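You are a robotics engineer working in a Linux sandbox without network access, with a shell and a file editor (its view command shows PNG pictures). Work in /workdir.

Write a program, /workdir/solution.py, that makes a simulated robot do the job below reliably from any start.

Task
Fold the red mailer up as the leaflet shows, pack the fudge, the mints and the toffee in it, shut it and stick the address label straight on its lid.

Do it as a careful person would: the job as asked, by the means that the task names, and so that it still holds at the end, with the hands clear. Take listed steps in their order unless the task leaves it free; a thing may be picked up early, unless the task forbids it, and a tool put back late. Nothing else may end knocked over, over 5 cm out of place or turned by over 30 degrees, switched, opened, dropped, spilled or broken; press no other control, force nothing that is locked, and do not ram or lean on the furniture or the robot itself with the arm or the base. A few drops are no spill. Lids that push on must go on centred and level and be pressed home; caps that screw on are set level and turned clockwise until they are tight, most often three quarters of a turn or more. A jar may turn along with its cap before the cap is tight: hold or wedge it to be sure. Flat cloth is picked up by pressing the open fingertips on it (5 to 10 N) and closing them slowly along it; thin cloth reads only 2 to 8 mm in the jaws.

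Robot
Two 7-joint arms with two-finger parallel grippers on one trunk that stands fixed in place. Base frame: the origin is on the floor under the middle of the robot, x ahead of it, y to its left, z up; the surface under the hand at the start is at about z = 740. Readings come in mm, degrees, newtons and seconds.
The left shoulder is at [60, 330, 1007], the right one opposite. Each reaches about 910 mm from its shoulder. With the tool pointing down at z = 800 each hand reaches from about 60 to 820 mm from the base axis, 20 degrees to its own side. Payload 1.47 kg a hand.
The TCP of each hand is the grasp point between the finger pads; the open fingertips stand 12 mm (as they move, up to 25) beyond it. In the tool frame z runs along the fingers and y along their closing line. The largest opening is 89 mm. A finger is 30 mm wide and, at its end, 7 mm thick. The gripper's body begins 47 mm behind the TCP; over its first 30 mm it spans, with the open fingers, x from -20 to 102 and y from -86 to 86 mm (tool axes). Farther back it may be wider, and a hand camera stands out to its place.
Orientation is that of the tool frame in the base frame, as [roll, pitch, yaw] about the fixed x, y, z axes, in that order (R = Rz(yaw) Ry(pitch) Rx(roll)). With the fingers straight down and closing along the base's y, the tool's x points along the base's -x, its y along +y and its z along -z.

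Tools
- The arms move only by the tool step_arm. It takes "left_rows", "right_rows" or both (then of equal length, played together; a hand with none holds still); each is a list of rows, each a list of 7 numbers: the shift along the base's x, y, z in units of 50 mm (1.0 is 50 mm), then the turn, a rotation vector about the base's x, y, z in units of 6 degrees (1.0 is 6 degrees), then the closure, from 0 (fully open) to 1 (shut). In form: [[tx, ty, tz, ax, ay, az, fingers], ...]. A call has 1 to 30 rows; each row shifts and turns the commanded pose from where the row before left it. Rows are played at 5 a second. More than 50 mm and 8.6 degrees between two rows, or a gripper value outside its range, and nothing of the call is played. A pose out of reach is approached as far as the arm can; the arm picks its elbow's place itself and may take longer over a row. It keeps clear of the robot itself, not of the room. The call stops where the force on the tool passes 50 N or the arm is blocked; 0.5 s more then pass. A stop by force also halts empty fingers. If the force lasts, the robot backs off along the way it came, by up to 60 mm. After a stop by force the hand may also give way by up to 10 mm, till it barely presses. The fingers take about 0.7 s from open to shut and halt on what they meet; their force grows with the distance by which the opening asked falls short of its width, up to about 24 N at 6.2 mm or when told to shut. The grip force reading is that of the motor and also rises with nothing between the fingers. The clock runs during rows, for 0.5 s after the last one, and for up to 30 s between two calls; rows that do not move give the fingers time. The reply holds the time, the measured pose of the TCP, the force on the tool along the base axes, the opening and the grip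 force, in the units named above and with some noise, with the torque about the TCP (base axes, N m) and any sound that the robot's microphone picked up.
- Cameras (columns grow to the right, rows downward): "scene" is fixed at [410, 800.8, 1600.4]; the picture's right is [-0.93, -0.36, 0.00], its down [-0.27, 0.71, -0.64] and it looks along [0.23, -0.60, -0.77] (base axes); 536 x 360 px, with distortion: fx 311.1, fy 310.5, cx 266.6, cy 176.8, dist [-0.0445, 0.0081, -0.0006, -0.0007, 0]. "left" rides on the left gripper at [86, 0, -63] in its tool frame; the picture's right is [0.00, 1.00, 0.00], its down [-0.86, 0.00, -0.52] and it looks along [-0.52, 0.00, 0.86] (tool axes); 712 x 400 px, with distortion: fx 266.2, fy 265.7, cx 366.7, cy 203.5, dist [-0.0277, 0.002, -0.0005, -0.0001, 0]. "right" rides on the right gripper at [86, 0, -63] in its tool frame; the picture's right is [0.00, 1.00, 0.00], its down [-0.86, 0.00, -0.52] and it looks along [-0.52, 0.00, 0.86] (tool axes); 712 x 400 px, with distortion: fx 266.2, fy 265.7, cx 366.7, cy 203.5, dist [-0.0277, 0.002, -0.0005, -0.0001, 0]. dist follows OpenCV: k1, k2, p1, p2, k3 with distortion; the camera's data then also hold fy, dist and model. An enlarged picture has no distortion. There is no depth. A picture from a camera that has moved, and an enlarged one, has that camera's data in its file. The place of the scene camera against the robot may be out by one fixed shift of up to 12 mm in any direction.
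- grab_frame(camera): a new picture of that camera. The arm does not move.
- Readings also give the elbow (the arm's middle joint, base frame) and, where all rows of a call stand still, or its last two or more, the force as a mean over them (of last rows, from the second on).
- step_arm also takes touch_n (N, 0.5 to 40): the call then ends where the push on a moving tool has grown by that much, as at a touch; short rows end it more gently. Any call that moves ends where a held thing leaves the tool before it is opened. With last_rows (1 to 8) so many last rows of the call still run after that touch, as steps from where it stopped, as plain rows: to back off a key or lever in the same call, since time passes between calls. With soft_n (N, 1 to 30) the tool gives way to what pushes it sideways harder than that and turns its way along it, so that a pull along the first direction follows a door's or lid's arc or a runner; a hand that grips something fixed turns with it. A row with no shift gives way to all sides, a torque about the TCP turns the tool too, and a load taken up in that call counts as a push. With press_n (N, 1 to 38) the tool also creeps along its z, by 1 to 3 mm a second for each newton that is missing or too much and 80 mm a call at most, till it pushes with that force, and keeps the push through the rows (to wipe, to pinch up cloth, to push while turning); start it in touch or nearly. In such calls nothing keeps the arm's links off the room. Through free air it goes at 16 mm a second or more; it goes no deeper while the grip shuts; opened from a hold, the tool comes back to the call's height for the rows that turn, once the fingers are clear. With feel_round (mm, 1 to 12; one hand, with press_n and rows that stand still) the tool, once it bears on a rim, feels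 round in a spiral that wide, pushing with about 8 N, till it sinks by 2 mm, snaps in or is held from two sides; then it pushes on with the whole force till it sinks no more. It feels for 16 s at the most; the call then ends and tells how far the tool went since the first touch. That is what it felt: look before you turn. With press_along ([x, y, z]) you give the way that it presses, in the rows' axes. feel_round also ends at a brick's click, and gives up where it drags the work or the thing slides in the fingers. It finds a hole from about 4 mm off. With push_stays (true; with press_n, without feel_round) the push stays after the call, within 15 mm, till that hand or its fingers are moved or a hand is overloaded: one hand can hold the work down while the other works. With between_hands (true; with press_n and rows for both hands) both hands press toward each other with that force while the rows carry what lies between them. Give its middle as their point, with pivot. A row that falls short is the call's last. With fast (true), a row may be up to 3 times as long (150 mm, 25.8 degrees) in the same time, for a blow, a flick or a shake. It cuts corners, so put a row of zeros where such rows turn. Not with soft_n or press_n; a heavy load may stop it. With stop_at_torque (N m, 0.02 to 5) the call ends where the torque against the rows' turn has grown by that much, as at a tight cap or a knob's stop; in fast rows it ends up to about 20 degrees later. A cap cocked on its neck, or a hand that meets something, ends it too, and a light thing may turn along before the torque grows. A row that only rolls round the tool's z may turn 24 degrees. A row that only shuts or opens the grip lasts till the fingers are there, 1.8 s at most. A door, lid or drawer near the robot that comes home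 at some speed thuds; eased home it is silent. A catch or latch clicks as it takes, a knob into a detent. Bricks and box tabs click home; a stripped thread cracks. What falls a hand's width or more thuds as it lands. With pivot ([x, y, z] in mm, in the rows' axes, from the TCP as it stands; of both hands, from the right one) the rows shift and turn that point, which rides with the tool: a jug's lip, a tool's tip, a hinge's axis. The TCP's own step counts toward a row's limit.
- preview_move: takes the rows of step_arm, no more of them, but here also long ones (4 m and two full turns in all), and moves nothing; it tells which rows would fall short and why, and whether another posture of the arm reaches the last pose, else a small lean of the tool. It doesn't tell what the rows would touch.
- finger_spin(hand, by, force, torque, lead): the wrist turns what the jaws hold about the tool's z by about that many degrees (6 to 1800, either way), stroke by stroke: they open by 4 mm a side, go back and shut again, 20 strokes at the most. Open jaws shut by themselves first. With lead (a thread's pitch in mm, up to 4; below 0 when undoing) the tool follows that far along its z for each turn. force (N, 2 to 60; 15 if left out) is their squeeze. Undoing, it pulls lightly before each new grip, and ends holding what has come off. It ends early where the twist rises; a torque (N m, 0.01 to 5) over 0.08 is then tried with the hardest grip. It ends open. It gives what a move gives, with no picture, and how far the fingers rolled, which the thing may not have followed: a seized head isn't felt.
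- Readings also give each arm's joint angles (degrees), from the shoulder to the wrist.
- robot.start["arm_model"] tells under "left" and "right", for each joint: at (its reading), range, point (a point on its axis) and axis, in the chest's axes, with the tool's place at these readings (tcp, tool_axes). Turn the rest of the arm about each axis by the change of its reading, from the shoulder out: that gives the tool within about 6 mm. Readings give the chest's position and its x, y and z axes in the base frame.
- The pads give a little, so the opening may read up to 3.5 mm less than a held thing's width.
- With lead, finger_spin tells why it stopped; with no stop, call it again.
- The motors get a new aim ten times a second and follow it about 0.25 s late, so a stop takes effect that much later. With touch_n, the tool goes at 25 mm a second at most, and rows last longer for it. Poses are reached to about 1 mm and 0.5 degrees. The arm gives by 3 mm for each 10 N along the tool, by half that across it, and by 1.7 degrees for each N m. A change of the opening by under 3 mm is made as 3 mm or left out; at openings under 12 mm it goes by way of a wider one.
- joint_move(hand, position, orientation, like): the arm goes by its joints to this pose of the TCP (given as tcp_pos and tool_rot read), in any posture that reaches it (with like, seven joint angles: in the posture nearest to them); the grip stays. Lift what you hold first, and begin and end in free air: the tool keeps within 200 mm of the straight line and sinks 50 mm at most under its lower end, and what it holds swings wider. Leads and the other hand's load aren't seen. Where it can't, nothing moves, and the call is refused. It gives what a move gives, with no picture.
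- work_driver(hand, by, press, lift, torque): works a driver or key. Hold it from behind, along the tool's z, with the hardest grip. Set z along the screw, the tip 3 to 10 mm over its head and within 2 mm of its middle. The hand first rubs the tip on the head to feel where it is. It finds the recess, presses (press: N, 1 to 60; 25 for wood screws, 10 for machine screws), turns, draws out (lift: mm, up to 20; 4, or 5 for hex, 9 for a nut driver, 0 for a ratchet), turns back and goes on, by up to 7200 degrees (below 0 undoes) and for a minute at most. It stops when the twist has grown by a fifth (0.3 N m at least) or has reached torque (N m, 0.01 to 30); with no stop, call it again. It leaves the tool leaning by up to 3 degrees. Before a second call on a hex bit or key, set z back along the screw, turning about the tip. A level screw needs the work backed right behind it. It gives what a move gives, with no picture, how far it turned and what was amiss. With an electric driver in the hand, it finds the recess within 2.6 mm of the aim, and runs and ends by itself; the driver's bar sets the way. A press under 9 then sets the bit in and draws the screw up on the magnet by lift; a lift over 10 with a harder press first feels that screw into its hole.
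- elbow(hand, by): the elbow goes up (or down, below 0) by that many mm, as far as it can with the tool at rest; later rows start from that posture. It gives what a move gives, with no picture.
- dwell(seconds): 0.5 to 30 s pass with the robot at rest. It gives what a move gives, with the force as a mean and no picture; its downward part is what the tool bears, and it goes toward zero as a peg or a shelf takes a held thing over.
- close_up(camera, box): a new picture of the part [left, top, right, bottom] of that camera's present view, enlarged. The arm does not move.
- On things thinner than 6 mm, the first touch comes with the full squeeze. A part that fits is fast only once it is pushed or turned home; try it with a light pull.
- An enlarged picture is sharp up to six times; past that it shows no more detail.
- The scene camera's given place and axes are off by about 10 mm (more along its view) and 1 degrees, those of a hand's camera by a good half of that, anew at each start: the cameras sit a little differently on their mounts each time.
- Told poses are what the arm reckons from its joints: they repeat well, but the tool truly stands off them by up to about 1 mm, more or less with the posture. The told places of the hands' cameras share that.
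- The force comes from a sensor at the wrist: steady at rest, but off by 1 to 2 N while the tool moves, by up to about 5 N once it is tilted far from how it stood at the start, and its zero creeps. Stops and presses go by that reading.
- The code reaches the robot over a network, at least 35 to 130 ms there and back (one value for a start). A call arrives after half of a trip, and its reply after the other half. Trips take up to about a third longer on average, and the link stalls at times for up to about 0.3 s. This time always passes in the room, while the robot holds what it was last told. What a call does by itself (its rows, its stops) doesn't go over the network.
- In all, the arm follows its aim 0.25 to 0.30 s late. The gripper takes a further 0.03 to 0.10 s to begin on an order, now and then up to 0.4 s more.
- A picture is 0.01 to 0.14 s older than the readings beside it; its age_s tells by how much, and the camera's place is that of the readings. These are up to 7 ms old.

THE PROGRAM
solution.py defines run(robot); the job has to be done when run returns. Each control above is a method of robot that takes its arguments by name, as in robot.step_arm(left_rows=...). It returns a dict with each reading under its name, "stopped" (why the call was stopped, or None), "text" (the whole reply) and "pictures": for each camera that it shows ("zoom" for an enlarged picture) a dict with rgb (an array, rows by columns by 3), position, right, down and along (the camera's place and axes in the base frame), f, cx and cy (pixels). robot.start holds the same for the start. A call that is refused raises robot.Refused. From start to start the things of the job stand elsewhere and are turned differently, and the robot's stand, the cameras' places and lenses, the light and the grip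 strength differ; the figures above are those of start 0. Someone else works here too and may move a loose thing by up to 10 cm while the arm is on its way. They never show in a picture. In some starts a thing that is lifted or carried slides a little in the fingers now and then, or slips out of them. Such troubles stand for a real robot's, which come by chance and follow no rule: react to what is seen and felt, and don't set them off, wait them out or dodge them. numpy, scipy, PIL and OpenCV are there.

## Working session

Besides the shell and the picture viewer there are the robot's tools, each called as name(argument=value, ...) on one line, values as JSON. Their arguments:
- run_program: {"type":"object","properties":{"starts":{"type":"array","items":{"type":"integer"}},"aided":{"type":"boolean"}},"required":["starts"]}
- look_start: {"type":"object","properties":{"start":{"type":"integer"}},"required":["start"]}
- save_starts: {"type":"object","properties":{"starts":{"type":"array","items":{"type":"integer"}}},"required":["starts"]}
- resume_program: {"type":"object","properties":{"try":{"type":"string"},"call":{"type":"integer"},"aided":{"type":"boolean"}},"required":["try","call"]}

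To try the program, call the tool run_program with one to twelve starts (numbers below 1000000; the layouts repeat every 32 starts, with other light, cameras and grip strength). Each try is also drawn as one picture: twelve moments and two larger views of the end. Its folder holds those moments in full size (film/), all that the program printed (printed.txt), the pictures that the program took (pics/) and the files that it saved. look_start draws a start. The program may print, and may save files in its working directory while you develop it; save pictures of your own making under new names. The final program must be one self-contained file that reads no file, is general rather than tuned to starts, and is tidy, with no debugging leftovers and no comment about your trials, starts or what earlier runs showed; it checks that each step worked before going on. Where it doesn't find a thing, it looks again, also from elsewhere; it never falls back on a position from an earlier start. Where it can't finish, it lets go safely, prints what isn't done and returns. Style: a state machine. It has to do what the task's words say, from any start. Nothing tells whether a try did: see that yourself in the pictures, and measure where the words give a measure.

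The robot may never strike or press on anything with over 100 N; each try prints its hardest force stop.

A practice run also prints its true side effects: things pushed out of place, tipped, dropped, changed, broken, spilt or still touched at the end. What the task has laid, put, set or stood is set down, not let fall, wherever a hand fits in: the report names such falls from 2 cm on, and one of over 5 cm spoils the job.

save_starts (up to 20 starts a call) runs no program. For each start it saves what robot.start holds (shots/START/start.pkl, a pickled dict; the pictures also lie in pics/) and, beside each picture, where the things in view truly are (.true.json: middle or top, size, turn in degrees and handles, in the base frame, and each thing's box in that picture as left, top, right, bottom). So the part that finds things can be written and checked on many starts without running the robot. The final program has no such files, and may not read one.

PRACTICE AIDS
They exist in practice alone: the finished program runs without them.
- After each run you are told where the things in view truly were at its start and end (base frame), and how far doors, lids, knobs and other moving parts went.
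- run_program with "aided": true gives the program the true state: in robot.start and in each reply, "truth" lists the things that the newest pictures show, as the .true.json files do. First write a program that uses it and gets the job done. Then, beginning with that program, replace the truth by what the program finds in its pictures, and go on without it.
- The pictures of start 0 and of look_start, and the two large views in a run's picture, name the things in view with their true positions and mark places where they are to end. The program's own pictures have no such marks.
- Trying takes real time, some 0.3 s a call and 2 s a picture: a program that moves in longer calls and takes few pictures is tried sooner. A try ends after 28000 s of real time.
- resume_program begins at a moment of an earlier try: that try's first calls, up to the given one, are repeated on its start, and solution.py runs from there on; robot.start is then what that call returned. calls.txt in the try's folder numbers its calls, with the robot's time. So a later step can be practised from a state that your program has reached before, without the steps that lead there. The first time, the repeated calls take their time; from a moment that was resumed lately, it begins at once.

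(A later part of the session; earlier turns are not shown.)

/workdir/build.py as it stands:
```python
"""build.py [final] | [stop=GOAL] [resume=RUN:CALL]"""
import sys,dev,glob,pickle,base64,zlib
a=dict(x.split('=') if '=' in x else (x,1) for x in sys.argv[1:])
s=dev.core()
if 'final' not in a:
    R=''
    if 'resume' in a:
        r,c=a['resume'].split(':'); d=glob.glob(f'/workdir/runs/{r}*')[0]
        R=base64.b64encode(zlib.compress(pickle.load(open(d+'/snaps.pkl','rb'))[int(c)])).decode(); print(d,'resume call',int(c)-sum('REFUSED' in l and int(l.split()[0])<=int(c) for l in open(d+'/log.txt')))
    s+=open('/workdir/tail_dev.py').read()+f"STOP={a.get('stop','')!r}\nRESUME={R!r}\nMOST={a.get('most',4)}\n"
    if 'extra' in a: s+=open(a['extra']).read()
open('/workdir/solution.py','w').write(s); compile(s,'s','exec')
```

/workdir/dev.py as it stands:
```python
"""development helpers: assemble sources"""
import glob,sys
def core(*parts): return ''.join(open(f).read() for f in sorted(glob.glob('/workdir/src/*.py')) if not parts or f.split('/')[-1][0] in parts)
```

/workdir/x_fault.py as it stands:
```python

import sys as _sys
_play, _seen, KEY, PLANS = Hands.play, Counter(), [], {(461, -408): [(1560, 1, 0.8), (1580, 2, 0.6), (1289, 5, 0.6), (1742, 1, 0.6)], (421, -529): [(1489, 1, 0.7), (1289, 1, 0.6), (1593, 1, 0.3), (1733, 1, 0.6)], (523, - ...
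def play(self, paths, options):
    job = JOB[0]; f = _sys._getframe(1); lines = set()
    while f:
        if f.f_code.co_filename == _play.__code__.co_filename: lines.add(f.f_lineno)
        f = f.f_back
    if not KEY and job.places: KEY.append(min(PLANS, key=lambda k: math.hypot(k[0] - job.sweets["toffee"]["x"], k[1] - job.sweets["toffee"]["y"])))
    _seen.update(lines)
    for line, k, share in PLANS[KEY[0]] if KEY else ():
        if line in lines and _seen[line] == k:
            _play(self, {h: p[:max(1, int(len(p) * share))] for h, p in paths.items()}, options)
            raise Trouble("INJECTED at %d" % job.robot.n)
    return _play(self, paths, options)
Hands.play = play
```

```bash
cd /workdir && ls && wc -l src/* && cat src/g_job.py
```

```text
body.py
build.py
cal.pkl
data.py
dev.py
dry.py
ed.py
exp.sh
fault.py
final_068.py
fitctl.py
fits.py
g.py
geo.py
kin.py
lat.py
layouts.pkl
lib0.py
lib1.py
m.py
margins.py
margins2.py
mont.py
out.sh
paths.py
pics
plans.txt
probe.py
reach.py
runs
shots
solution.py
src
src_057
start0
summ.py
swtest.py
t.py
tail_dev.py
tedge.py
tplan.py
unused.py
vis.py
wbtest.py
x_fault.py
x_lat.py
  140 src/a_base.py
  212 src/b_motion.py
   84 src/c_model.py
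  297 src/d_sight.py
  205 src/e_paths.py
  159 src/f_plan.py
  699 src/g_job.py
 1796 total
# ------------------------------------------------------------------ the job

def either(crease, low, high):
    """The settings that a crease may have."""
    return [{crease: float(angle)} for angle in range(low, high + 1, 10)]


def wall_settings(wall):
    """The same for the front or back wall, whose ears splay out when it is folded far over."""
    return [{**setting, **{f"{hand} {wall} ear": ear for hand in HANDS}}
            for setting in either(wall, 0, 110) for ear in (0.0, -20.0, -40.0)]


class Cell:
    """What is known about the things on the table, and the looks and small moves that all steps share."""

    def __init__(self, robot):
        self.robot, self.hands = robot, Hands(robot)
        self.mounts, self.gains = {hand: np.zeros(6) for hand in HANDS}, {}
        self.box = self.edge = self.easel = self.label = None
        self.sweets, self.packed, self.unsure = {}, [], []

    # ---- what is where

    @property
    def frame(self):
        return frame_of(self.box)

    def of(self, hand, poses):
        """Poses of the mailer's frame for this hand."""
        return self.frame.place(poses, SIDE[hand])

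    def edge_v(self):
        """Where the table's edge runs in the mailer's frame."""
        return self.edge[0] + self.edge[1] * self.box["y"] - self.box["x"]

    def within(self, state):
        """Where a thing lies in the mailer's frame."""
        return self.frame.local(frame_of(state).origin)[:2]

    def inside(self, state):
        return (np.abs(self.within(state)) < [85, 40]).all()

    def fixed(self):
        return ([Obstacle(self.easel, 275, 0.25)] if self.easel is not None else []) + (
            [block(self.label, STAND)] if self.label else [])

    def loose(self, but=None):
        return [block(state, SWEETS[name]) for name, state in self.sweets.items() if name not in self.packed + [but]]

    def panels(self):
        return [Obstacle(np.vstack([face.rim + 2 * face.skin, face.rim - 2 * face.skin])[:, :2],
                         face.rim[:, 2].max() - TABLE) for face in mailer_faces(self.box)]

    def open_table(self):
        where = on_table(self.edge)
        if self.easel is not None:
            where &= Obstacle(self.easel, 275).distances(np.dstack([GRID, np.zeros(GRID.shape[:2])])) > 10
        return where

    # ---- looking

    def view(self, hand):
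        picture = self.robot.grab_frame(camera=hand)["pictures"][hand]
        if hand not in self.gains:
            self.gains[hand] = colour_gains(View(picture, self.mounts[hand]))
        return View(picture, self.mounts[hand], self.gains[hand])

    def look(self, poses, high=130):
        self.hands.bring({hand: [pose] for hand, pose in poses.items()}, high)
        return [self.view(hand) for hand in poses]

    def look_round(self, poses):
        return [view for pose in poses
                for view in self.look({hand: ROOM.place(pose, SIDE[hand]) for hand in HANDS}, 290)]

    def watch(self, hands=HANDS, glance=()):
        """Look at the mailer again: it may have been moved, and the creases that were worked on have changed."""
        glances = [self.view(hand) for hand in glance]
        for pose in (WATCH, WATCH_HIGH, None):
            if pose:
                middle = square(*self.frame.world([0, 40, 0])[:2] - [40, 0])
                views = self.look({hand: middle.place(pose, SIDE[hand]) for hand in hands})
            elif hands == HANDS:
                views = self.look_round(SURVEY[1:])
            box, met = fit_mailer(views + glances * (pose is WATCH), self.box, self.unsure)
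            if met > 0.45:
                moved, self.box = self.frame.offset(frame_of(box))[0], box
                if moved < 60 or not pose:
                    self.unsure = []
                    return views
        raise Trouble("the mailer isn't where it was")

    def find_things(self, views):
        where = self.open_table()
        for name in SWEETS:
            found = name not in self.packed and find_sweet(views, name, where)
            if found:
                self.sweets[name] = found
        self.label = find_label(views, where) or self.label
        return self.label and len(self.sweets) == len(SWEETS)

    def hover(self, find, state, plan):
        """Look at a thing from where its plan starts, till it is found to lie where the plan expects it."""
        from_afar = None
        for _ in range(4):
            hand, poses = plan(state)
            self.hands.bring({hand: poses}, self.clear_height(hand, poses[0]))
            seen = find([self.view(hand)], near(state, 170) & self.open_table()) or from_afar
            if not seen:
                seen = from_afar = find(self.look_round(SURVEY + SEARCH), self.open_table())
                if not seen:
                    break
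            elif math.hypot(seen["x"] - state["x"], seen["y"] - state["y"]) < 25:
                return seen, hand
            state = seen
        raise Trouble("a thing isn't to be found")

    # ---- choosing

    def rating(self, hand, poses, obstacles):
        return min(self.hands.ease(hand, poses), room(swept(poses), obstacles))

    def clear_height(self, hand, goal):
        """How high the hand has to go on its way to this pose."""
        obstacles = self.panels() + self.fixed()
        return next((high for high in (130, 170, 220)
                     if room(swept(over(self.hands.aim[hand], goal, high)[:2]), obstacles) > 20), 270)

    def worker(self, work, support=None):
        """The hand that has more room for this work while the other one gives that support."""
        def rated(hand):
            ratings = [self.rating(hand, self.of(hand, work), self.fixed())]
            if support:
                ratings.append(self.rating(OTHER[hand], self.of(OTHER[hand], support), self.fixed()))
            return sorted(ratings)

        return max((RIGHT, LEFT), key=rated)

    # ---- small moves

    def follow(self, hand, poses, **options):
        return self.hands.move({hand: self.of(hand, poses)}, **options)

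    def start(self, hand, poses, then=(), high=130):
        """Go to the first of the poses and on through the others, in a posture that also suits what follows."""
        self.hands.bring({hand: self.of(hand, [*poses, *then])}, high)
        if poses[1:]:
            self.follow(hand, poses[1:])

    def lift(self, hand, height=60):
        self.hands.move({hand: self.hands.by(hand, z=height)})

    def drag(self, ways, force):
        """Press the fingertips on what lies under them and take it along; then make up for the arms' give."""
        hands = self.hands
        hands.move({hand: hands.by(hand, z=-12) for hand in ways}, step=4, touch_n=2)
        pressing = {"press_n": force, "press_along": [0, 0, -1]}
        hands.move({hand: hands.aim[hand] for hand in ways}, wait=5, **pressing)

        def level(hand, pose):
            return shifted(pose, z=hands.aim[hand].tip[2] - pose.tip[2])

        hands.move({hand: [level(hand, pose) for pose in way] for hand, way in ways.items()},
                   step=12, twist=3, wait=1, **pressing)
        lags = {hand: np.clip(way[-1].tip - hands.measured(hand).tip, -6, 6)[:2] for hand, way in ways.items()}
        hands.move({hand: level(hand, shifted(way[-1], *lags[hand])) for hand, way in ways.items()}, wait=1, **pressing)
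        hands.move({hand: hands.by(hand, z=60) for hand in ways})

    def overfold(self, hand, end, first, target):
        """Fold a wall down by steps till it is so far over that it will spring back to upright."""
        angle = first
        for _ in range(9):
            self.follow(hand, [overfold(end, angle)], step=4, wait=1)
            reached = overfold_angle(end, self.frame.local(self.hands.measured(hand).tip))
            force = self.hands.force(hand)[2]
            if reached > target - 1 or force > 39:
                return
            angle += min(12, 1.3 * (target - reached), 0.9 * (44 - force))

    def grip(self, hand, astride, shut, high):
        """Take hold of an upright panel."""
        self.start(hand, astride[:1], astride, high)
        if self.follow(hand, astride[1:], touch_n=9):
            raise Trouble("a finger has landed on the card")
        self.follow(hand, [shut], step=1, wait=3)
        if not 1 < self.hands.gap(hand) < 9:
            raise Trouble("the fingers haven't got the card")

    def fold(self, hand, approach, fold, leave):
        self.start(hand, approach, fold + leave)
        self.follow(hand, fold, step=12, wait=2)
        self.follow(hand, leave, step=20)

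    def sweet_finder(self, name):
        return lambda views, where: find_sweet(views, name, where)

    def slide_aside(self, name, busy):
        """Slide a sweet to where it is out of the way and can be gripped."""
        size = SWEETS[name]

        def way(state):
            goal = parking_place(state, size, busy, self.loose(name) + self.panels(), self.fixed(), self.edge)
            return slide_way(state, goal), goal

        def plan(state):
            poses = way(state)[0]
            return (LEFT if state["y"] > self.box["y"] else RIGHT), [shifted(poses[0], gap=OPEN)] + poses

        state, hand = self.hover(self.sweet_finder(name), self.sweets[name], plan)
        self.sweets[name] = state
        if self.inside(state):
            return
        poses, goal = way(state)
        self.hands.move({hand: [poses[0], shifted(poses[1], z=40)]})
        self.hands.move({hand: shifted(poses[1], z=4)}, step=5, touch_n=4)
        self.drag({hand: poses[2:3]}, 4)
        self.hands.move({hand: shifted(poses[3], gap=OPEN)}, wait=1)
        self.sweets[name] = find_sweet([self.view(hand)], name, near(goal, 260) & self.open_table()) or goal

    def retreat(self):
        """Set down a sweet or let go of the card, and draw the hands back along their fingers.

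        A hand that pinches the mailer keeps it in place till the other one is clear.
        """
        hands = self.hands
        hands.wary = True
        for hand in sorted(HANDS, key=lambda hand: hands.gap(hand) < 6):
            hands.resync(hand)
            gap, squeezing = hands.gap(hand), hands.gap(hand) > hands.aim[hand].gap + 1
            if squeezing and gap > 40 and hands.aim[hand].gap < 1:
                hands.move({hand: hands.by(hand, z=TABLE + 3 - hands.aim[hand].tip[2])}, step=5, touch_n=4)
            if squeezing or 6 < gap < 26:
                hands.jaws(hand, min(OPEN, max(26, gap + 8)), wait=3)
            if hands.aim[hand].tip[2] < TABLE + 200:
                hands.move({hand: hands.by(hand, *(-90 * hands.aim[hand].axes[:, 2]))}, exact=False, touch_n=15)


class Job(Cell):
    """A state machine. `decide` checks what has been achieved and names the step that is due."""

    def __init__(self, robot):
        super().__init__(robot)
        self.places, self.labelled = None, False
        self.done, self.visits = set(), Counter()

    def run(self):
        state = self.decide
        while state:
            try:
                state = state()
            except (Trouble, self.robot.Refused, ValueError, cv2.error) as trouble:
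                print(f"{state.__name__}: {trouble}")
                self.visits["trouble"] += 1
                state = self.recover if self.visits["trouble"] < 16 else None
        self.finish()

    def goals(self):
        """What is to be done, in its order: the words for it, whether it holds, and the step towards it."""
        def folded(part, least):
            return all(self.box[crease] > least for crease in CREASES if crease.endswith(part))

        return (("find the things", lambda: self.places, self.survey),
                ("raise the back wall", lambda: folded("back", 76), self.raise_back),
                ("raise the front wall", lambda: folded("front", 76), self.raise_front),
                ("fold the ears", lambda: folded("ear", 40), self.fold_ears),
                ("fold the side walls", lambda: folded("outer", 80), self.fold_side),
                ("pack the sweets", lambda: len(self.packed) == len(SWEETS), self.pack),
                ("fold the wings", lambda: folded("wing", 70), self.fold_wing),
                ("shut the lid", lambda: folded("lid", 85), self.shut_lid),
                ("stick on the label", lambda: self.labelled, self.stick_label))

    def decide(self):
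        self.hands.wary = False
        for goal, holds, step in self.goals():
            if goal not in self.done and not holds():
                self.visits[goal] += 1
                return step if self.visits[goal] <= 12 else None
            self.done.add(goal)
        return None

    def check(self):
        self.watch()
        return self.decide

    def recover(self):
        self.retreat()
        return self.check if self.places else self.decide

    def finish(self):
        try:
            self.retreat()
            self.hands.bring({hand: [ROOM.place(REST, SIDE[hand])] for hand in HANDS}, 270)
        except (Trouble, self.robot.Refused) as trouble:
            print(f"finish: {trouble}")
        left = [goal for goal, _, _ in self.goals() if goal not in self.done]
        print("Not done: " + ", ".join(left) if left else "The mailer is packed, shut and labelled.")

    # ---- getting ready

    def survey(self):
        views = self.look_round(SURVEY)
        if find_blank(views) is None:
            views += self.look_round(SEARCH)
        blank = find_blank(views)
        if blank is None:
            raise Trouble("no flat mailer is to be seen")
        self.box, met = calibrate(views, self.mounts, blank)
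        self.edge = find_table_edge(views[4:])
        if met < 0.4 or self.edge is None:
            raise Trouble("the mailer or the table's edge can't be made out")
        self.easel = find_easel(views, self.box, on_table(self.edge))
        if not self.find_things(views) and not self.find_things(views + self.look_round(SEARCH)):
            raise Trouble("a sweet or the label isn't to be seen")
        self.places = work_places(self.edge, self.fixed())
        return self.decide

    def in_place(self):
        shift, angle = self.frame.offset(self.places[0])
        return shift < 14 and angle < 2.5 and -6 < self.edge_v() - OVERHANG < 4

    def clear_table(self):
        """Slide the sweets out of the way of the blank and of the hands."""
        first, second = self.places
        route = drag_route(self.box, first, self.edge, self.fixed(), self.loose())
< truncated lines 381-463 >
...art(hand, TO_FRONT, SCOOP + FRONT_WALL_UP + FRONT_WALL_FREE)
        self.follow(hand, SCOOP, step=4)
        self.follow(hand, FRONT_WALL_UP, step=6)
        self.overfold(hand, -1, 150, 164)
        self.follow(hand, FRONT_WALL_FREE, step=12)
        self.follow(OTHER[hand], ON_FLOOR[1::-1])
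        return self.check

    # ---- ears and side walls

    def hold_in_place(self, hand):
        """Grip the front wall, and slide the mailer to where both arms have room if it isn't there."""
        self.grip(hand, ASTRIDE_FRONT, GRIP_FRONT, 130)
        shift, angle = self.frame.offset(self.places[1])
        if shift > 20 or angle > 6:
            frames = frames_along([self.frame, self.places[1]])
            self.hands.move({hand: [frame.place(GRIP_FRONT, SIDE[hand]) for frame in frames]}, step=15, wait=1)
            self.box.update(x=frames[-1].x, y=frames[-1].y, yaw=frames[-1].yaw)
            self.watch([OTHER[hand]])

    def let_go_front(self, hand):
        self.hands.jaws(hand, 30, wait=2)
        self.follow(hand, [shifted(GRIP_FRONT, 30, 0, 90, 30)])

    def fold_ears(self):
        hand = RIGHT if min(self.box["right back ear"], self.box["right front ear"]) <= 40 else LEFT
        self.hold_in_place(OTHER[hand])
        self.unsure = [[{ear: 90.0}] + either(ear, -50, 10) for ear in (f"{hand} back ear", f"{hand} front ear")]
        for end in (1, -1):
            self.fold(hand, *ear_fold(end))
        self.square_back(hand)
        self.let_go_front(OTHER[hand])
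        return self.check

    def square_back(self, hand):
        """Push the back wall upright, so that its ears lie on the floor."""
        self.unsure.append(either("back", 70, 90))
        self.start(hand, BEHIND_LID[:1], BEHIND_LID)
        self.follow(hand, BEHIND_LID[1:], step=20, wait=3)
        self.follow(hand, BEHIND_LID[1::-1], step=30)

    def fold_side(self):
        """A side panel is rolled over the ears and latched, while the other hand holds the front wall."""
        hand = LEFT if self.box["left outer"] <= 80 else RIGHT
        self.hold_in_place(OTHER[hand])
        self.unsure = [[side_wall(hand, *angles)
                        for angles in (LATCHED, (55, 37, 68), (40, 37, 68), (45, 0, 0), (0, 0, 0))]]
        if self.box["back"] < 86:
            self.square_back(hand)
        if self.box[f"{hand} inner"] < 35:
            self.roll_side(hand)
        else:
            way = side_again(self.box[f"{hand} outer"])
            self.start(hand, way[:1], way + SIDE_IN + OFF_SIDE)
            self.follow(hand, way[1:], step=10, wait=1)
        if self.follow(hand, SIDE_IN[:-1], step=3, touch_n=25):
            raise Trouble("a finger has landed on the side wall")
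        self.latch(hand)
        self.follow(hand, OFF_SIDE[:1], wait=2)
        self.follow(hand, OFF_SIDE[1:])
        self.let_go_front(OTHER[hand])
        self.watch(glance=[hand])
        if self.box[f"{hand} outer"] > 80:
            self.box.update(side_wall(hand, *LATCHED))
        return self.decide

    def roll_side(self, hand):
        """The holding hand tips the mailer a little, so that a finger gets under the flat side panel."""
        holder = OTHER[hand]
        level, side = self.hands.aim[holder], SIDE[holder]
        tipped = swung(level, self.frame.world([103 * side, 0, 0]), turn(*self.frame.axes[:, 1] * 8 * side))
        self.start(hand, TO_SIDE[:1], TO_SIDE + UNDER_SIDE + SIDE_UP + SIDE_OVER + SIDE_IN + OFF_SIDE)
        self.hands.move({hand: self.of(hand, TO_SIDE[1]), holder: tipped})
        self.hands.move({hand: self.of(hand, UNDER_SIDE), holder: [tipped, tipped, level]}, step=15)
        self.follow(hand, SIDE_UP, step=20, wait=1)
        self.follow(hand, SIDE_OVER, step=10, wait=1)

    def latch(self, hand):
        """The jaws squeeze the tabs over their slots, then hold the wall loosely while the palm presses it home."""
        hands = self.hands
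        hands.heard = ""
        for gap, force in ((9.8, 16), (9.8, 19), (8.6, 24), (10.5, 19), (8.6, 29), (9.2, 19), (9.8, 29), (8.6, 29)):
            self.follow(hand, SIDE_IN[-2:], step=8, wait=3)
            if hands.gap(hand) < 6:
                return
            hands.jaws(hand, PALM_ON_SIDE.gap)
            self.follow(hand, [PALM_ON_SIDE], step=6, wait=1)
            hands.jaws(hand, gap, wait=3)
            hands.press(hand, force, rows=8)
            hands.move({hand: hands.by(hand, gap=15)}, wait=3, press_n=force, press_along=[0, 0, -1])
            if "click" in hands.heard:
                hands.press(hand, 22)
                return

    # ---- packing

    def carry_way(self, hand, grasp, u):
        """From a grasp round the upright lid to above a place in the mailer."""
        way = [shifted(grasp, z=95, gap=0)]
        beside, behind, _ = self.frame.local(grasp.tip) * [SIDE[hand], 1, 1]
        if behind > 59:
            way.append(way[0]._replace(tip=self.frame.world([max(beside, 270) * SIDE[hand], behind, 100])))
        if beside > 110 or behind > 59:
            way.append(self.of(hand, BESIDE_BOX))
        return way + [self.of(hand, at(u, 3, 100, PACKER))]

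    def best_grasp(self, name, state):
        """The hand for a sweet, its way down to it and into the mailer, and how much room that leaves."""
        hand = LEFT if state["y"] > self.box["y"] else RIGHT
        if self.inside(state):
            return hand, self.of(hand, [OVER_BOX]), math.inf
        obstacles = self.fixed() + self.loose(name) + self.panels()
        ways = [(way + self.carry_way(hand, way[-1], 0), room(swept(way), obstacles))
                for way in grasps(state, SWEETS[name])]
        return hand, *max(((way, min(clearance, self.hands.ease(hand, way))) for way, clearance in ways),
                          key=lambda rated: min(15, rated[1]) - rated[0][0].axes[0, 0])

    def pick(self, hand, name):
        """Grip a sweet by its narrow sides."""
        hands, size = self.hands, SWEETS[name]
        way = max(grasps(self.sweets[name], size), key=lambda way: way[0].axes[:, 0] @ hands.aim[hand].axes[:, 0])
        self.visits[name, "picked"] += 1
        hands.move({hand: way[:2]})
        if hands.move({hand: way[2]}, step=5, touch_n=7):
            raise Trouble(f"the fingers don't get round the {name}")
        hands.jaws(hand, size[1])
        hands.jaws(hand, 0, wait=2)
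        if abs(hands.gap(hand) - size[1]) > 6:
            hands.jaws(hand, way[2].gap)
            raise Trouble(f"the fingers haven't got the {name}")

    def carry(self, hand, name, u):
        """Set the gripped sweet down in the mailer; if it meets a wall, try a little to either side."""
        hands = self.hands
        lost = hands.move({hand: self.carry_way(hand, hands.aim[hand], u)}, step=30, carrying=True)
        self.sweets[name].update(x=hands.aim[hand].tip[0], y=hands.aim[hand].tip[1])
        for v in (3, 11, -5, 19, -13):
            if lost or hands.gap(hand) < 10:
                hands.jaws(hand, 0)
                raise Trouble(f"the {name} slipped out")
            self.follow(hand, [at(u, v, 72, PACKER)])
            self.follow(hand, [at(u, v, 3 if u else ABOVE_SWEETS, PACKER)], step=5, touch_n=4)
            if hands.aim[hand].tip[2] < TABLE + 30:
                break
        else:
            self.follow(hand, [at(u, v, 100, PACKER), BESIDE_BOX], step=30)
            self.sweets[name].update(x=hands.aim[hand].tip[0], y=hands.aim[hand].tip[1])
            raise Trouble(f"the {name} doesn't go in")
        hands.jaws(hand, SWEETS[name][1] + 6, wait=2)
        hands.move({hand: [hands.by(hand, z=70), self.of(hand, shifted(OVER_BOX, u))]}, step=25, wait=1)

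    def slot(self, hand):
        """Where the next sweet goes, as this hand's u."""
        taken = [self.within(self.sweets[name])[0] * SIDE[hand] for name in self.packed]
        return 37 if not taken else -math.copysign(37, taken[0]) if len(taken) == 1 else 0

    def settle(self, hand, name, slot):
        """A sweet that has fallen into the mailer is slid to its place."""
        u, v = self.within(self.sweets[name]) * [SIDE[hand], 1]
        if abs(u - slot) > 9 and not (slot and 1 < u / slot < 1.65):
            above = at(np.clip(u, -60, 60), np.clip(v, -15, 15), 90, PACKER)
            self.follow(hand, [above, shifted(above, z=-50)], wait=1)
            self.follow(hand, [shifted(above, z=-70)], step=5, touch_n=3)
            self.drag({hand: self.of(hand, [shifted(above, slot - u, 3 - v)])}, 4)
            self.sweets[name].update(zip("xy", self.frame.world([slot * SIDE[hand], 3, 0])))

    def spread(self, hand):
        """The fingertips go between two sweets and push them apart, as far as leaves room for the lid's wings."""
        self.follow(hand, SPREAD[:2], wait=2)
        if not self.follow(hand, SPREAD[2:3], step=5, touch_n=6):
            self.follow(hand, SPREAD[3:-1], step=3, wait=2)
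            self.follow(hand, SPREAD[-1:], wait=1)
        self.lift(hand, 85)

    def hemmed_in(self, name):
        """Whether a sweet is better slid to a freer place before it is gripped."""
        return self.visits[name, "freed"] < 3 and (self.visits[name, "picked"] > 2
                                                   or self.best_grasp(name, self.sweets[name])[2] < 4)

    def pack(self):
        """Two sweets go in side by side and are pushed apart; the narrowest goes between them."""
        name = min((name for name in SWEETS if name not in self.packed), key=lambda name: name == "mints")
        hand = None
        if not self.hemmed_in(name):
            self.sweets[name], hand = self.hover(self.sweet_finder(name), self.sweets[name],
                                                 lambda state: self.best_grasp(name, state)[:2])
        if not hand or self.hemmed_in(name):
            self.slide_aside(name, work_points(self.frame, BOX_WORK))
            self.visits[name, "freed"] += 1
            self.visits[name, "picked"] = 0
            return self.pack
        slot = self.slot(hand)
        if not self.inside(self.sweets[name]):
            self.pick(hand, name)
            self.carry(hand, name, slot)
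            seen = find_sweet([self.view(hand)], name, near(self.box, 110) & self.open_table())
            if not seen or not self.inside(seen):
                raise Trouble(f"the {name} isn't in the mailer")
            self.sweets[name] = seen
        self.settle(hand, name, slot)
        self.packed.append(name)
        if len(self.packed) == 2:
            self.spread(hand)
        return self.check

    # ---- the lid

    def fold_wing(self):
        hand = RIGHT if self.box["right wing"] <= 70 else LEFT
        holder = OTHER[hand]
        self.unsure = [either(f"{hand} wing", -20, 110)]
        self.grip(holder, ASTRIDE_FLAP, shifted(ASTRIDE_FLAP[-1], gap=0), 270)
        self.fold(hand, *wing_fold())
        self.hands.jaws(holder, 50, wait=2)
        self.follow(holder, [ASTRIDE_FLAP[0], shifted(ASTRIDE_FLAP[0], 150, -40)])
        return self.check

    def shut_lid(self):
        """One hand backs the mailer; the other creases the flap, tucks it in and presses the lid home."""
        hand = self.worker(FLAP_DOWN + FLAP_HELD + tuck(0), BACKSTOP)
        holder, lid, flap = OTHER[hand], self.box["lid"], self.box["flap"]
        self.unsure = [[dict(zip(("lid", "flap"), angles)) for angles in ((91, 88), (60, 50), (25, 55), (0, 10))]]
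        self.start(holder, BACKSTOP)
        if flap < 40:
            self.crease_flap(hand)
        else:
            astride = astride_corner(lid, flap, gap=38)
            self.start(hand, [shifted(astride, z=35), astride], tuck(lid), high=270)
        self.follow(hand, tuck(lid), step=6, wait=1)
        self.follow(hand, [ON_LID], step=5, touch_n=14)
        self.lift(hand)
        self.follow(holder, [shifted(BACKSTOP[-1], v=15), BACKSTOP[0]], exact=False)
        return self.check

    def crease_flap(self, hand):
        """The flap is kinked in the jaws and pressed down level; there the jaws open astride its crease."""
        self.grip(hand, ASTRIDE_FLAP, kink(0, 0), 270)
        self.follow(hand, KINK, step=6, twist=5, wait=1)
        self.hands.jaws(hand, 40)
        self.follow(hand, [shifted(KINK[-1], 20, -18, 60, 40)])
        self.start(hand, FLAP_DOWN[:1], FLAP_DOWN + FLAP_HELD + tuck(0), high=270)
        self.follow(hand, FLAP_DOWN[1:], step=6, wait=1)
        self.follow(hand, FLAP_HELD, step=3, wait=1)

    # ---- the label

    def stick_label(self):
        """One hand peels the label off its stand and lays it on the lid; the other presses it down."""
        hands = self.hands
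        hand = LEFT if self.label["y"] > self.box["y"] else RIGHT
        helper, side = OTHER[hand], SIDE[hand]
        self.label, _ = self.hover(find_label, self.label,
                                   lambda label: (hand, [frame_of(label).place(OVER_LABEL, side)]))
        stand = frame_of(self.label)
        pick, lay = max(((stand.place(label_pick(axes), side), label_lay(axes, side)) for axes in LABEL_TAKERS),
                        key=lambda ways: min(8, self.rating(hand, ways[0], self.panels()),
                                             hands.ease(hand, self.of(hand, ways[1]))))
        whole = pick + self.of(hand, lay)
        hands.bring({hand: whole if hands.ease(hand, whole) > 6 else pick}, 160)
        if hands.move({hand: pick[1:3]}, step=5, wait=1, touch_n=6):
            raise Trouble("a finger has met the label's stand")
        hands.move({hand: pick[3]}, step=2, wait=3)
        hands.move({hand: hands.by(hand, z=45)}, step=4)
        self.lift(hand, 40)
        if fit_label([self.view(hand)], self.label):
            raise Trouble("the label has stayed on its stand")
        self.watch([helper])
        self.start(hand, lay[:1], lay, high=165)
        self.follow(hand, lay[1:], step=4, wait=1)
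        u = LABEL_SPOT * SIDE[helper]
        self.start(helper, [at(u + 80, 40, 130, SMOOTHER), at(u, 25, 80, SMOOTHER)])
        self.follow(helper, [at(u, 25, 55, SMOOTHER)], step=4, touch_n=4)
        self.follow(hand, [shifted(lay[-1], z=2, gap=14)], wait=3)
        self.follow(hand, [shifted(lay[-1], 0, -25, 14, 14), shifted(lay[-1], 0, -40, 32, 14)], step=8)
        self.follow(hand, [shifted(lay[-1], 150, -40, 110, 14)._replace(axes=tool(90))])
        for v in (30, 0, -30):
            self.follow(helper, [at(u, v, 72, SMOOTHER)])
            self.follow(helper, [at(u, v, 50, SMOOTHER)], step=4, touch_n=7)
            self.lift(helper, 12)
        return self.check_label

    def check_label(self):
        """A label that sticks askew can't be put right."""
        views = self.watch()
        x, y, _ = self.frame.world([LABEL_SPOT, 0, 0])
        seen = fit_label(views, {"x": x, "y": y, "z": LID_TOP, "yaw": self.box["yaw"]})
        self.labelled = bool(seen) and abs(wrap(seen["yaw"] - self.box["yaw"], 180)) < 6
        return None if seen and not self.labelled else self.decide


def run(robot):
    Job(robot).run()
```

```bash
cd /workdir && cat src/e_paths.py && cat plans.txt fault.py
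```

```text
# ------------------------------------------------------------------ hand paths, in the mailer's frame

SURVEY = [at(230, 380, 340, tool(-90, 0, -10), OPEN), at(230, 450, 320, tool(180), OPEN),
          at(200, 520, 300, tool(90), OPEN)]
SEARCH = [at(330, 600, 330, tool(-90, 0, -25), OPEN), at(380, 430, 340, tool(90), OPEN)]
REST = at(280, 400, 320, tool(0), OPEN)
WATCH = at(190, 0, 210, tool(0, 20), OPEN)
WATCH_HIGH = at(210, 0, 290, tool(0, 25), OPEN)
OVERHANG = -70.0
DRAGGER = at(90, 0, 10, tool(0, 8))
FINGER = np.array([[i * x, j * y, z] for x, y, z in [(15, 6.5, 0), (15, 6.5, -25), (9, 13, -8.5), (9, 13, -25)]
                   for i in (1, -1) for j in (1, -1)])


def against(point, normal, axes):
    """Shut fingers that just touch the card whose middle plane has this point and outward normal."""
    normal = np.array(normal, float)
    return Pose(point + normal * (CARD / 2 - (FINGER @ axes.T @ normal).min()), axes, 0.0)


def seesaw(edge, tilt):
    """Open fingers astride the table's edge; tilting them down on the overhang lifts the lid."""
    return swung(at(40, edge + 7, 0, tool(180), OPEN), np.array([0, edge - 8, 0]), turn(x=tilt))


LIFTER = tool(90, 45)
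UNDER_LID = [at(150, 215, 170, LIFTER), at(120, 222, 108, LIFTER), at(70, 222, 62, LIFTER)]
LID_ARC = [at(70, v, z, LIFTER) for v, z in
           ((196, 114), (156, 142), (108, 157), (68, 160), (34, 155), (8, 148), (-17, 138))]
BESIDE_LID = at(175, 196, 114, LIFTER)
ON_SIDE_PANEL = [at(190, 0, 70, tool(-90, 25)), at(190, 0, 10, tool(-90, 25))]
ON_FLOOR = [at(u, v, z, tool(-90, 15, -10)) for u, v, z in ((60, -15, 90), (45, -5, 20), (45, 21, 11))]


def on_wall(end, angle, radius):
    """The point of the outer face of the front (end -1) or back (end 1) wall, folded by this angle."""
    return np.array([0, end * (59 + radius * cosd(angle) + 1.4 * sind(angle)),
                     1.4 + radius * sind(angle) - 1.4 * cosd(angle)])


def overfold(end, angle, radius=50):
    """Fingertips on a wall that is folded past upright; beyond 160 degrees they go straight down."""
    u, behind, camera = (40, 13.5, 90) if end > 0 else (45, 5, 0)
    tip = on_wall(end, min(angle, 160), radius) + [u, end * behind, 1 - 0.85 * max(0, angle - 160)]
    return Pose(tip, tool(camera), 0.0)


def overfold_angle(end, tip):
    """How far a wall is folded when the fingertips on it are here."""
    return 180 - math.degrees(math.atan2(tip[2] - 3.9, 59 - end * tip[1] + (13.5 if end > 0 else 5)))


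BACK_WALL_DOWN = LID_ARC + [at(40, 47, 46, tool(90))]
BACK_WALL_FREE = [overfold(1, angle, 54) for angle in (150, 135, 120, 105)] + [
    at(u, v, z, tool(90)) for u, v, z in ((60, 110, 60), (120, 125, 130), (200, 110, 150))]


def on_front(angle, radius, past, squeeze):
    """Shut fingers that reach `past` beyond a point of the front wall; they straighten as the wall rises."""
    lean, camera = ramp(angle, [65, 100], [25, 0]), ramp(angle, [70, 120], [90, 0])
    along, ahead = np.array([0, -sind(lean), cosd(lean)]), np.array([0, cosd(lean), sind(lean)])
    thickness = 15 * sind(camera) + 6.5 * cosd(camera)
    return Pose(on_wall(-1, angle, radius) + [45, 0, 0] - past * along - (thickness - squeeze) * ahead,
                tool(camera, 0, -lean), 0.0)


TO_FRONT = [shifted(on_front(0, 58, 15, -10), 30, -15, 100), on_front(0, 58, 15, -10)]
SCOOP = [on_front(angle, 58, 15, ramp(angle, [0, 4, 25, 45], [4, 7, 7, 4]))
         for angle in (0, 4, 8, 12, 20, 30, 40, 50, 60)]
FRONT_WALL_UP = [on_front(angle, ramp(angle, [65, 110], [43, 50]), 0, 0) for angle in range(70, 131, 10)]
FRONT_WALL_FREE = [overfold(-1, angle) for angle in (150, 135, 120, 105, 90)] + [
    at(45, -90, 60, tool(0)), at(90, -90, 120, tool(0))]
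ASTRIDE_FRONT = [at(80, -63, 110, tool(0, 20), 36), at(50, -61, 21, tool(0, 20), 36)]
GRIP_FRONT = at(50, -59, 20, tool(0, 20))


def on_ear(end, angle):
    """Shut fingers behind the front (end -1) or back (end 1) ear, folded by this angle."""
    if end > 0:
        axes = tool(-90, ramp(angle, [40, 90, 130, 170], [52, 32, 16, 8]),
                    ramp(angle, [60, 100, 170], [-10, -15, -23]))
        radius, z = ramp(angle, [0, 60, 120], [42, 36, 34]), ramp(angle, [40, 110], [13, 15])
    else:
        axes, radius, z = tool(-90, ramp(angle, [60, 130], [20, 10])), 36, 12
    c, s = cosd(angle), sind(angle)
    return against([99.8 + radius * c, end * (60 - radius * s), z], [s, end * c, 0], axes)


def ear_fold(end):
    """The way to an ear, its fold far past square so that it stays square, and the way off it."""
    first, last = on_ear(end, -55 if end > 0 else -62), on_ear(end, 80)
    approach = [shifted(first, 45, 5, 110), shifted(first, 20, 5, 15)] if end > 0 else [shifted(first, 20, 0, 75)]
    return (approach + [first], [on_ear(end, angle) for angle in (*range(-30, 170, 15), 176)],
            [on_ear(end, angle) for angle in (160, 140, 120, 100, 80)]
            + [shifted(last, 25, 0, 10), shifted(last, 45, -30 if end > 0 else 0, 85)])


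def wing_fold():
    """The same for a wing of the upright lid."""
    def on_wing(angle):
        return shifted(on_ear(1, angle), -8.3, -1, 105)

    first, last = on_wing(-35), on_wing(75)
    return ([shifted(first, 45, 5, 20), first],
            [on_wing(angle) for angle in (*range(-20, 170, 15), 176)],
            [on_wing(angle) for angle in (160, 140, 120, 100, 75)] + [shifted(last, 25), shifted(last, 60, -20, 20)])


BEHIND_LID = [at(u, v, z, tool(-90, 45)) for u, v, z in ((190, 120, 135), (85, 120, 115), (85, 63, 115))]


def under_side(angle):
    """Shut fingers under the far end of a side panel that is raised by this angle."""
    c, s = cosd(angle), sind(angle)
    below = ramp(angle, [45, 90], [9, 12])
    return at(103.2 + 106 * c + below * s, -15, 1.4 + 106 * s - below * c, tool(-90, ramp(angle, [45, 90], [45, 8])))


def roll(inner, z, outer=None, lean=6):
    """Open fingers astride a side wall, with their faces at these u."""
    outer = outer or inner + 62
    return at((inner + outer) / 2, lean - 18, z, tool(-90, 0, -lean), outer - inner)


def side_again(outer):
    """A side wall that has sprung back half curled is taken between the jaws and stood up again."""
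    astride = at(84, -12, 50, tool(-90, 10, -6), 52)
    way = [swung(astride, np.array([103.2, 0, 1.4]), turn(y=lean)) for lean in np.linspace(min(45, 90 - outer), 0, 5)]
    return [shifted(way[0], *(-55 * way[0].axes[:, 2]))] + way


TO_SIDE = [shifted(under_side(10), 50, 0, 50), shifted(under_side(10), 35, 0, -1)]
UNDER_SIDE = [shifted(under_side(10), z=-1), under_side(15), under_side(25)]
SIDE_UP = [under_side(angle) for angle in (35, 45, 55, 65, 75, 85, 90)] + [roll(112, 106)]
SIDE_OVER = [roll(u, z) for u, z in ((100, 105), (85, 101), (72, 92), (62, 80), (57, 66), (56, 50))]
SIDE_IN = [roll(inner, z, outer, 10) for inner, z, outer in (
    (61, 38, 116), (67, 29, 113), (74, 22, 111), (83, 15, 109), (92, 10, 107.5), (99.8, 10, 99.8))]
PALM_ON_SIDE = at(99.8, 22, 33, tool(-90, 0, -40), 13)
OFF_SIDE = [shifted(PALM_ON_SIDE, gap=26), shifted(PALM_ON_SIDE, 0, -42, 47, 26),
            at(110, -40, 130, tool(-90, 0, -10), 26)]

PACKER = tool(-90, 0, -10)
BESIDE_BOX = at(220, -25, 100, PACKER)
ABOVE_SWEETS = 15.0
OVER_BOX = at(0, -10, 120, PACKER, 70)
SPREAD = [at(0, 3, ABOVE_SWEETS + z, PACKER, gap) for z, gap in (
    (70, 0), (15, 0), (0.5, 0), (0.5, 14), (0.5, 30), (0.5, 45), (0.5, 58), (0.5, 50))]
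ASTRIDE_FLAP = [at(35, 59, 255, tool(0, 20), 50), at(10, 59, 183, tool(0, 20), 50)]
BACKSTOP = [at(u, v, z, tool(90, 42, 25), 50) for u, v, z in ((190, 100, 120), (50, 100, 45), (10, 79, 36))]


def flap_crease(lid):
    return np.array([0, 59 - 114.3 * sind(lid), 59.7 + 114.3 * cosd(lid)])


def kink(lid, flap, down=2):
    """The pinched flap, turned about its crease."""
    rotation = turn(x=lid + flap)
    return Pose(flap_crease(lid) + rotation @ [10, 0, 9] - [0, 0, down], rotation @ tool(0, 20), 0.0)


def on_flap(flap):
    """Shut fingers on the edge of the upright lid's flap."""
    return Pose(flap_crease(0) + turn(x=flap) @ [0, CARD / 2, 51.4] + [0, 4.4, -0.9], tool(90, 10), 0.0)


def astride_corner(lid, flap, lean=0.0, gap=44):
    """Open fingers over the flap's crease: one bends the flap in while the other pushes the lid down."""
    radius = (gap * cosd(lid - lean) - CARD / 2 * (1 - cosd(flap))) / sind(flap)
    front = flap_crease(lid) + turn(x=lid + flap) @ [0, CARD / 2, radius]
    return Pose(front + turn(x=lean) @ [0, gap / 2, 0], tool(0, 0, -lean), gap)


def tuck(lid):
    """From this angle of the lid on, the flap is led down behind the front wall."""
    return [astride_corner(*setting) for setting in (
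        (15, 92, 0), (30, 100, 4), (45, 110, 8), (55, 118, 12), (63, 118, 12), (70, 110, 12), (79, 101, 12))
        if setting[0] > min(lid, 50)] + [at(0, -55, 74, tool(0), 60)]


KINK = [kink(-3, 12), kink(-6, 24), kink(-6, 36), kink(0, 18, 0)]
FLAP_DOWN = [shifted(on_flap(10), z=20)] + [on_flap(flap) for flap in (10, 20, 30, 45, 60, 75, 85)]
FLAP_HELD = [shifted(astride_corner(3, 82), v=-15, gap=0), astride_corner(3, 82)]
ON_LID = at(0, -55, 52, tool(0), 60)
LID_TOP, LABEL_SPOT = 59.5, 20.0
OVER_LABEL = at(0, -10, 190, tool(-90, 0, -20), OPEN)
SMOOTHER = tool(90, 25, 10)
# The jaws always slope by 45 degrees; the wrist may swing aside about their closing line to spare the elbow.
LABEL_TAKERS = [tool(camera, 0, -45) @ turn(y=swing) for swing in (0, 20, -15, 35, 50) for camera in (180, 0)]


def label_pick(axes):
    """In the label's frame: the open jaws go round its free end and shut so that it bends at its first fold."""
    fold = np.array([0, -15.3, LABEL_HEIGHT])
    pinch = fold + 15 * np.array([0, -cosd(45), sind(45)])
    return [at(0, -75, 130, axes, 26), at(0, -65, LABEL_HEIGHT + 0.5, axes, 26),
            at(0, -33, LABEL_HEIGHT + 0.5, axes, 26), Pose(pinch, axes, 0.0)]


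def label_lay(axes, side):
    """The hanging label meets the lid with its far end and is laid down towards the front."""
    return [at(LABEL_SPOT * side, v, LID_TOP + z, axes) for v, z in
            ((-7, 90), (-7, 64), (-13, 52), (-22, 38), (-29, 24), (-33, 14))]


PLANS={(461,-408):[("if self.follow(hand, SIDE_IN[:-1]",1,.8),("self.follow(hand, SIDE_OVER, step",2,.6),("self.follow(hand, fold, step=12",5,.6),("self.follow(hand, KINK",1,.6)],
(421,-529):[("self.follow(hand, way[1:-1], step=15)",1,.7),("self.follow(hand, fold, step=12",1,.6),("hands.press(hand, force, rows=8)",1,.3),("self.follow(hand, tuck(lid)",1,.6)],
(523,-378):[("self.follow(hand, LID_ARC[:5]",1,.5),("self.follow(hand, FRONT_WALL_UP",1,.6),("self.follow(hand, SIDE_UP",1,.6),("self.follow(hand, FLAP_DOWN[1:]",1,.7)]}
"""fault.py : dev build with injected troubles; PLANS keyed by the toffee's x,y"""
import dev,os
src=dev.core().split('\n')
def ln(t):
    r=[i+1 for i,l in enumerate(src) if t in l]; assert len(r)==1,(t,r); return r[0]
exec(open('plans.txt').read())
P={k:[(ln(t),n,s) for t,n,s in v] for k,v in PLANS.items()}
open('x_fault.py','w').write('''
import sys as _sys
_play, _seen, KEY, PLANS = Hands.play, Counter(), [], %r
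def play(self, paths, options):
    job = JOB[0]; f = _sys._getframe(1); lines = set()
    while f:
        if f.f_code.co_filename == _play.__code__.co_filename: lines.add(f.f_lineno)
        f = f.f_back
    if not KEY and job.places: KEY.append(min(PLANS, key=lambda k: math.hypot(k[0] - job.sweets["toffee"]["x"], k[1] - job.sweets["toffee"]["y"])))
    _seen.update(lines)
    for line, k, share in PLANS[KEY[0]] if KEY else ():
        if line in lines and _seen[line] == k:
            _play(self, {h: p[:max(1, int(len(p) * share))] for h, p in paths.items()}, options)
            raise Trouble("INJECTED at %%d" %% job.robot.n)
    return _play(self, paths, options)
Hands.play = play
'''%P)
os.system('python3 build.py most=12 extra=x_fault.py')
```

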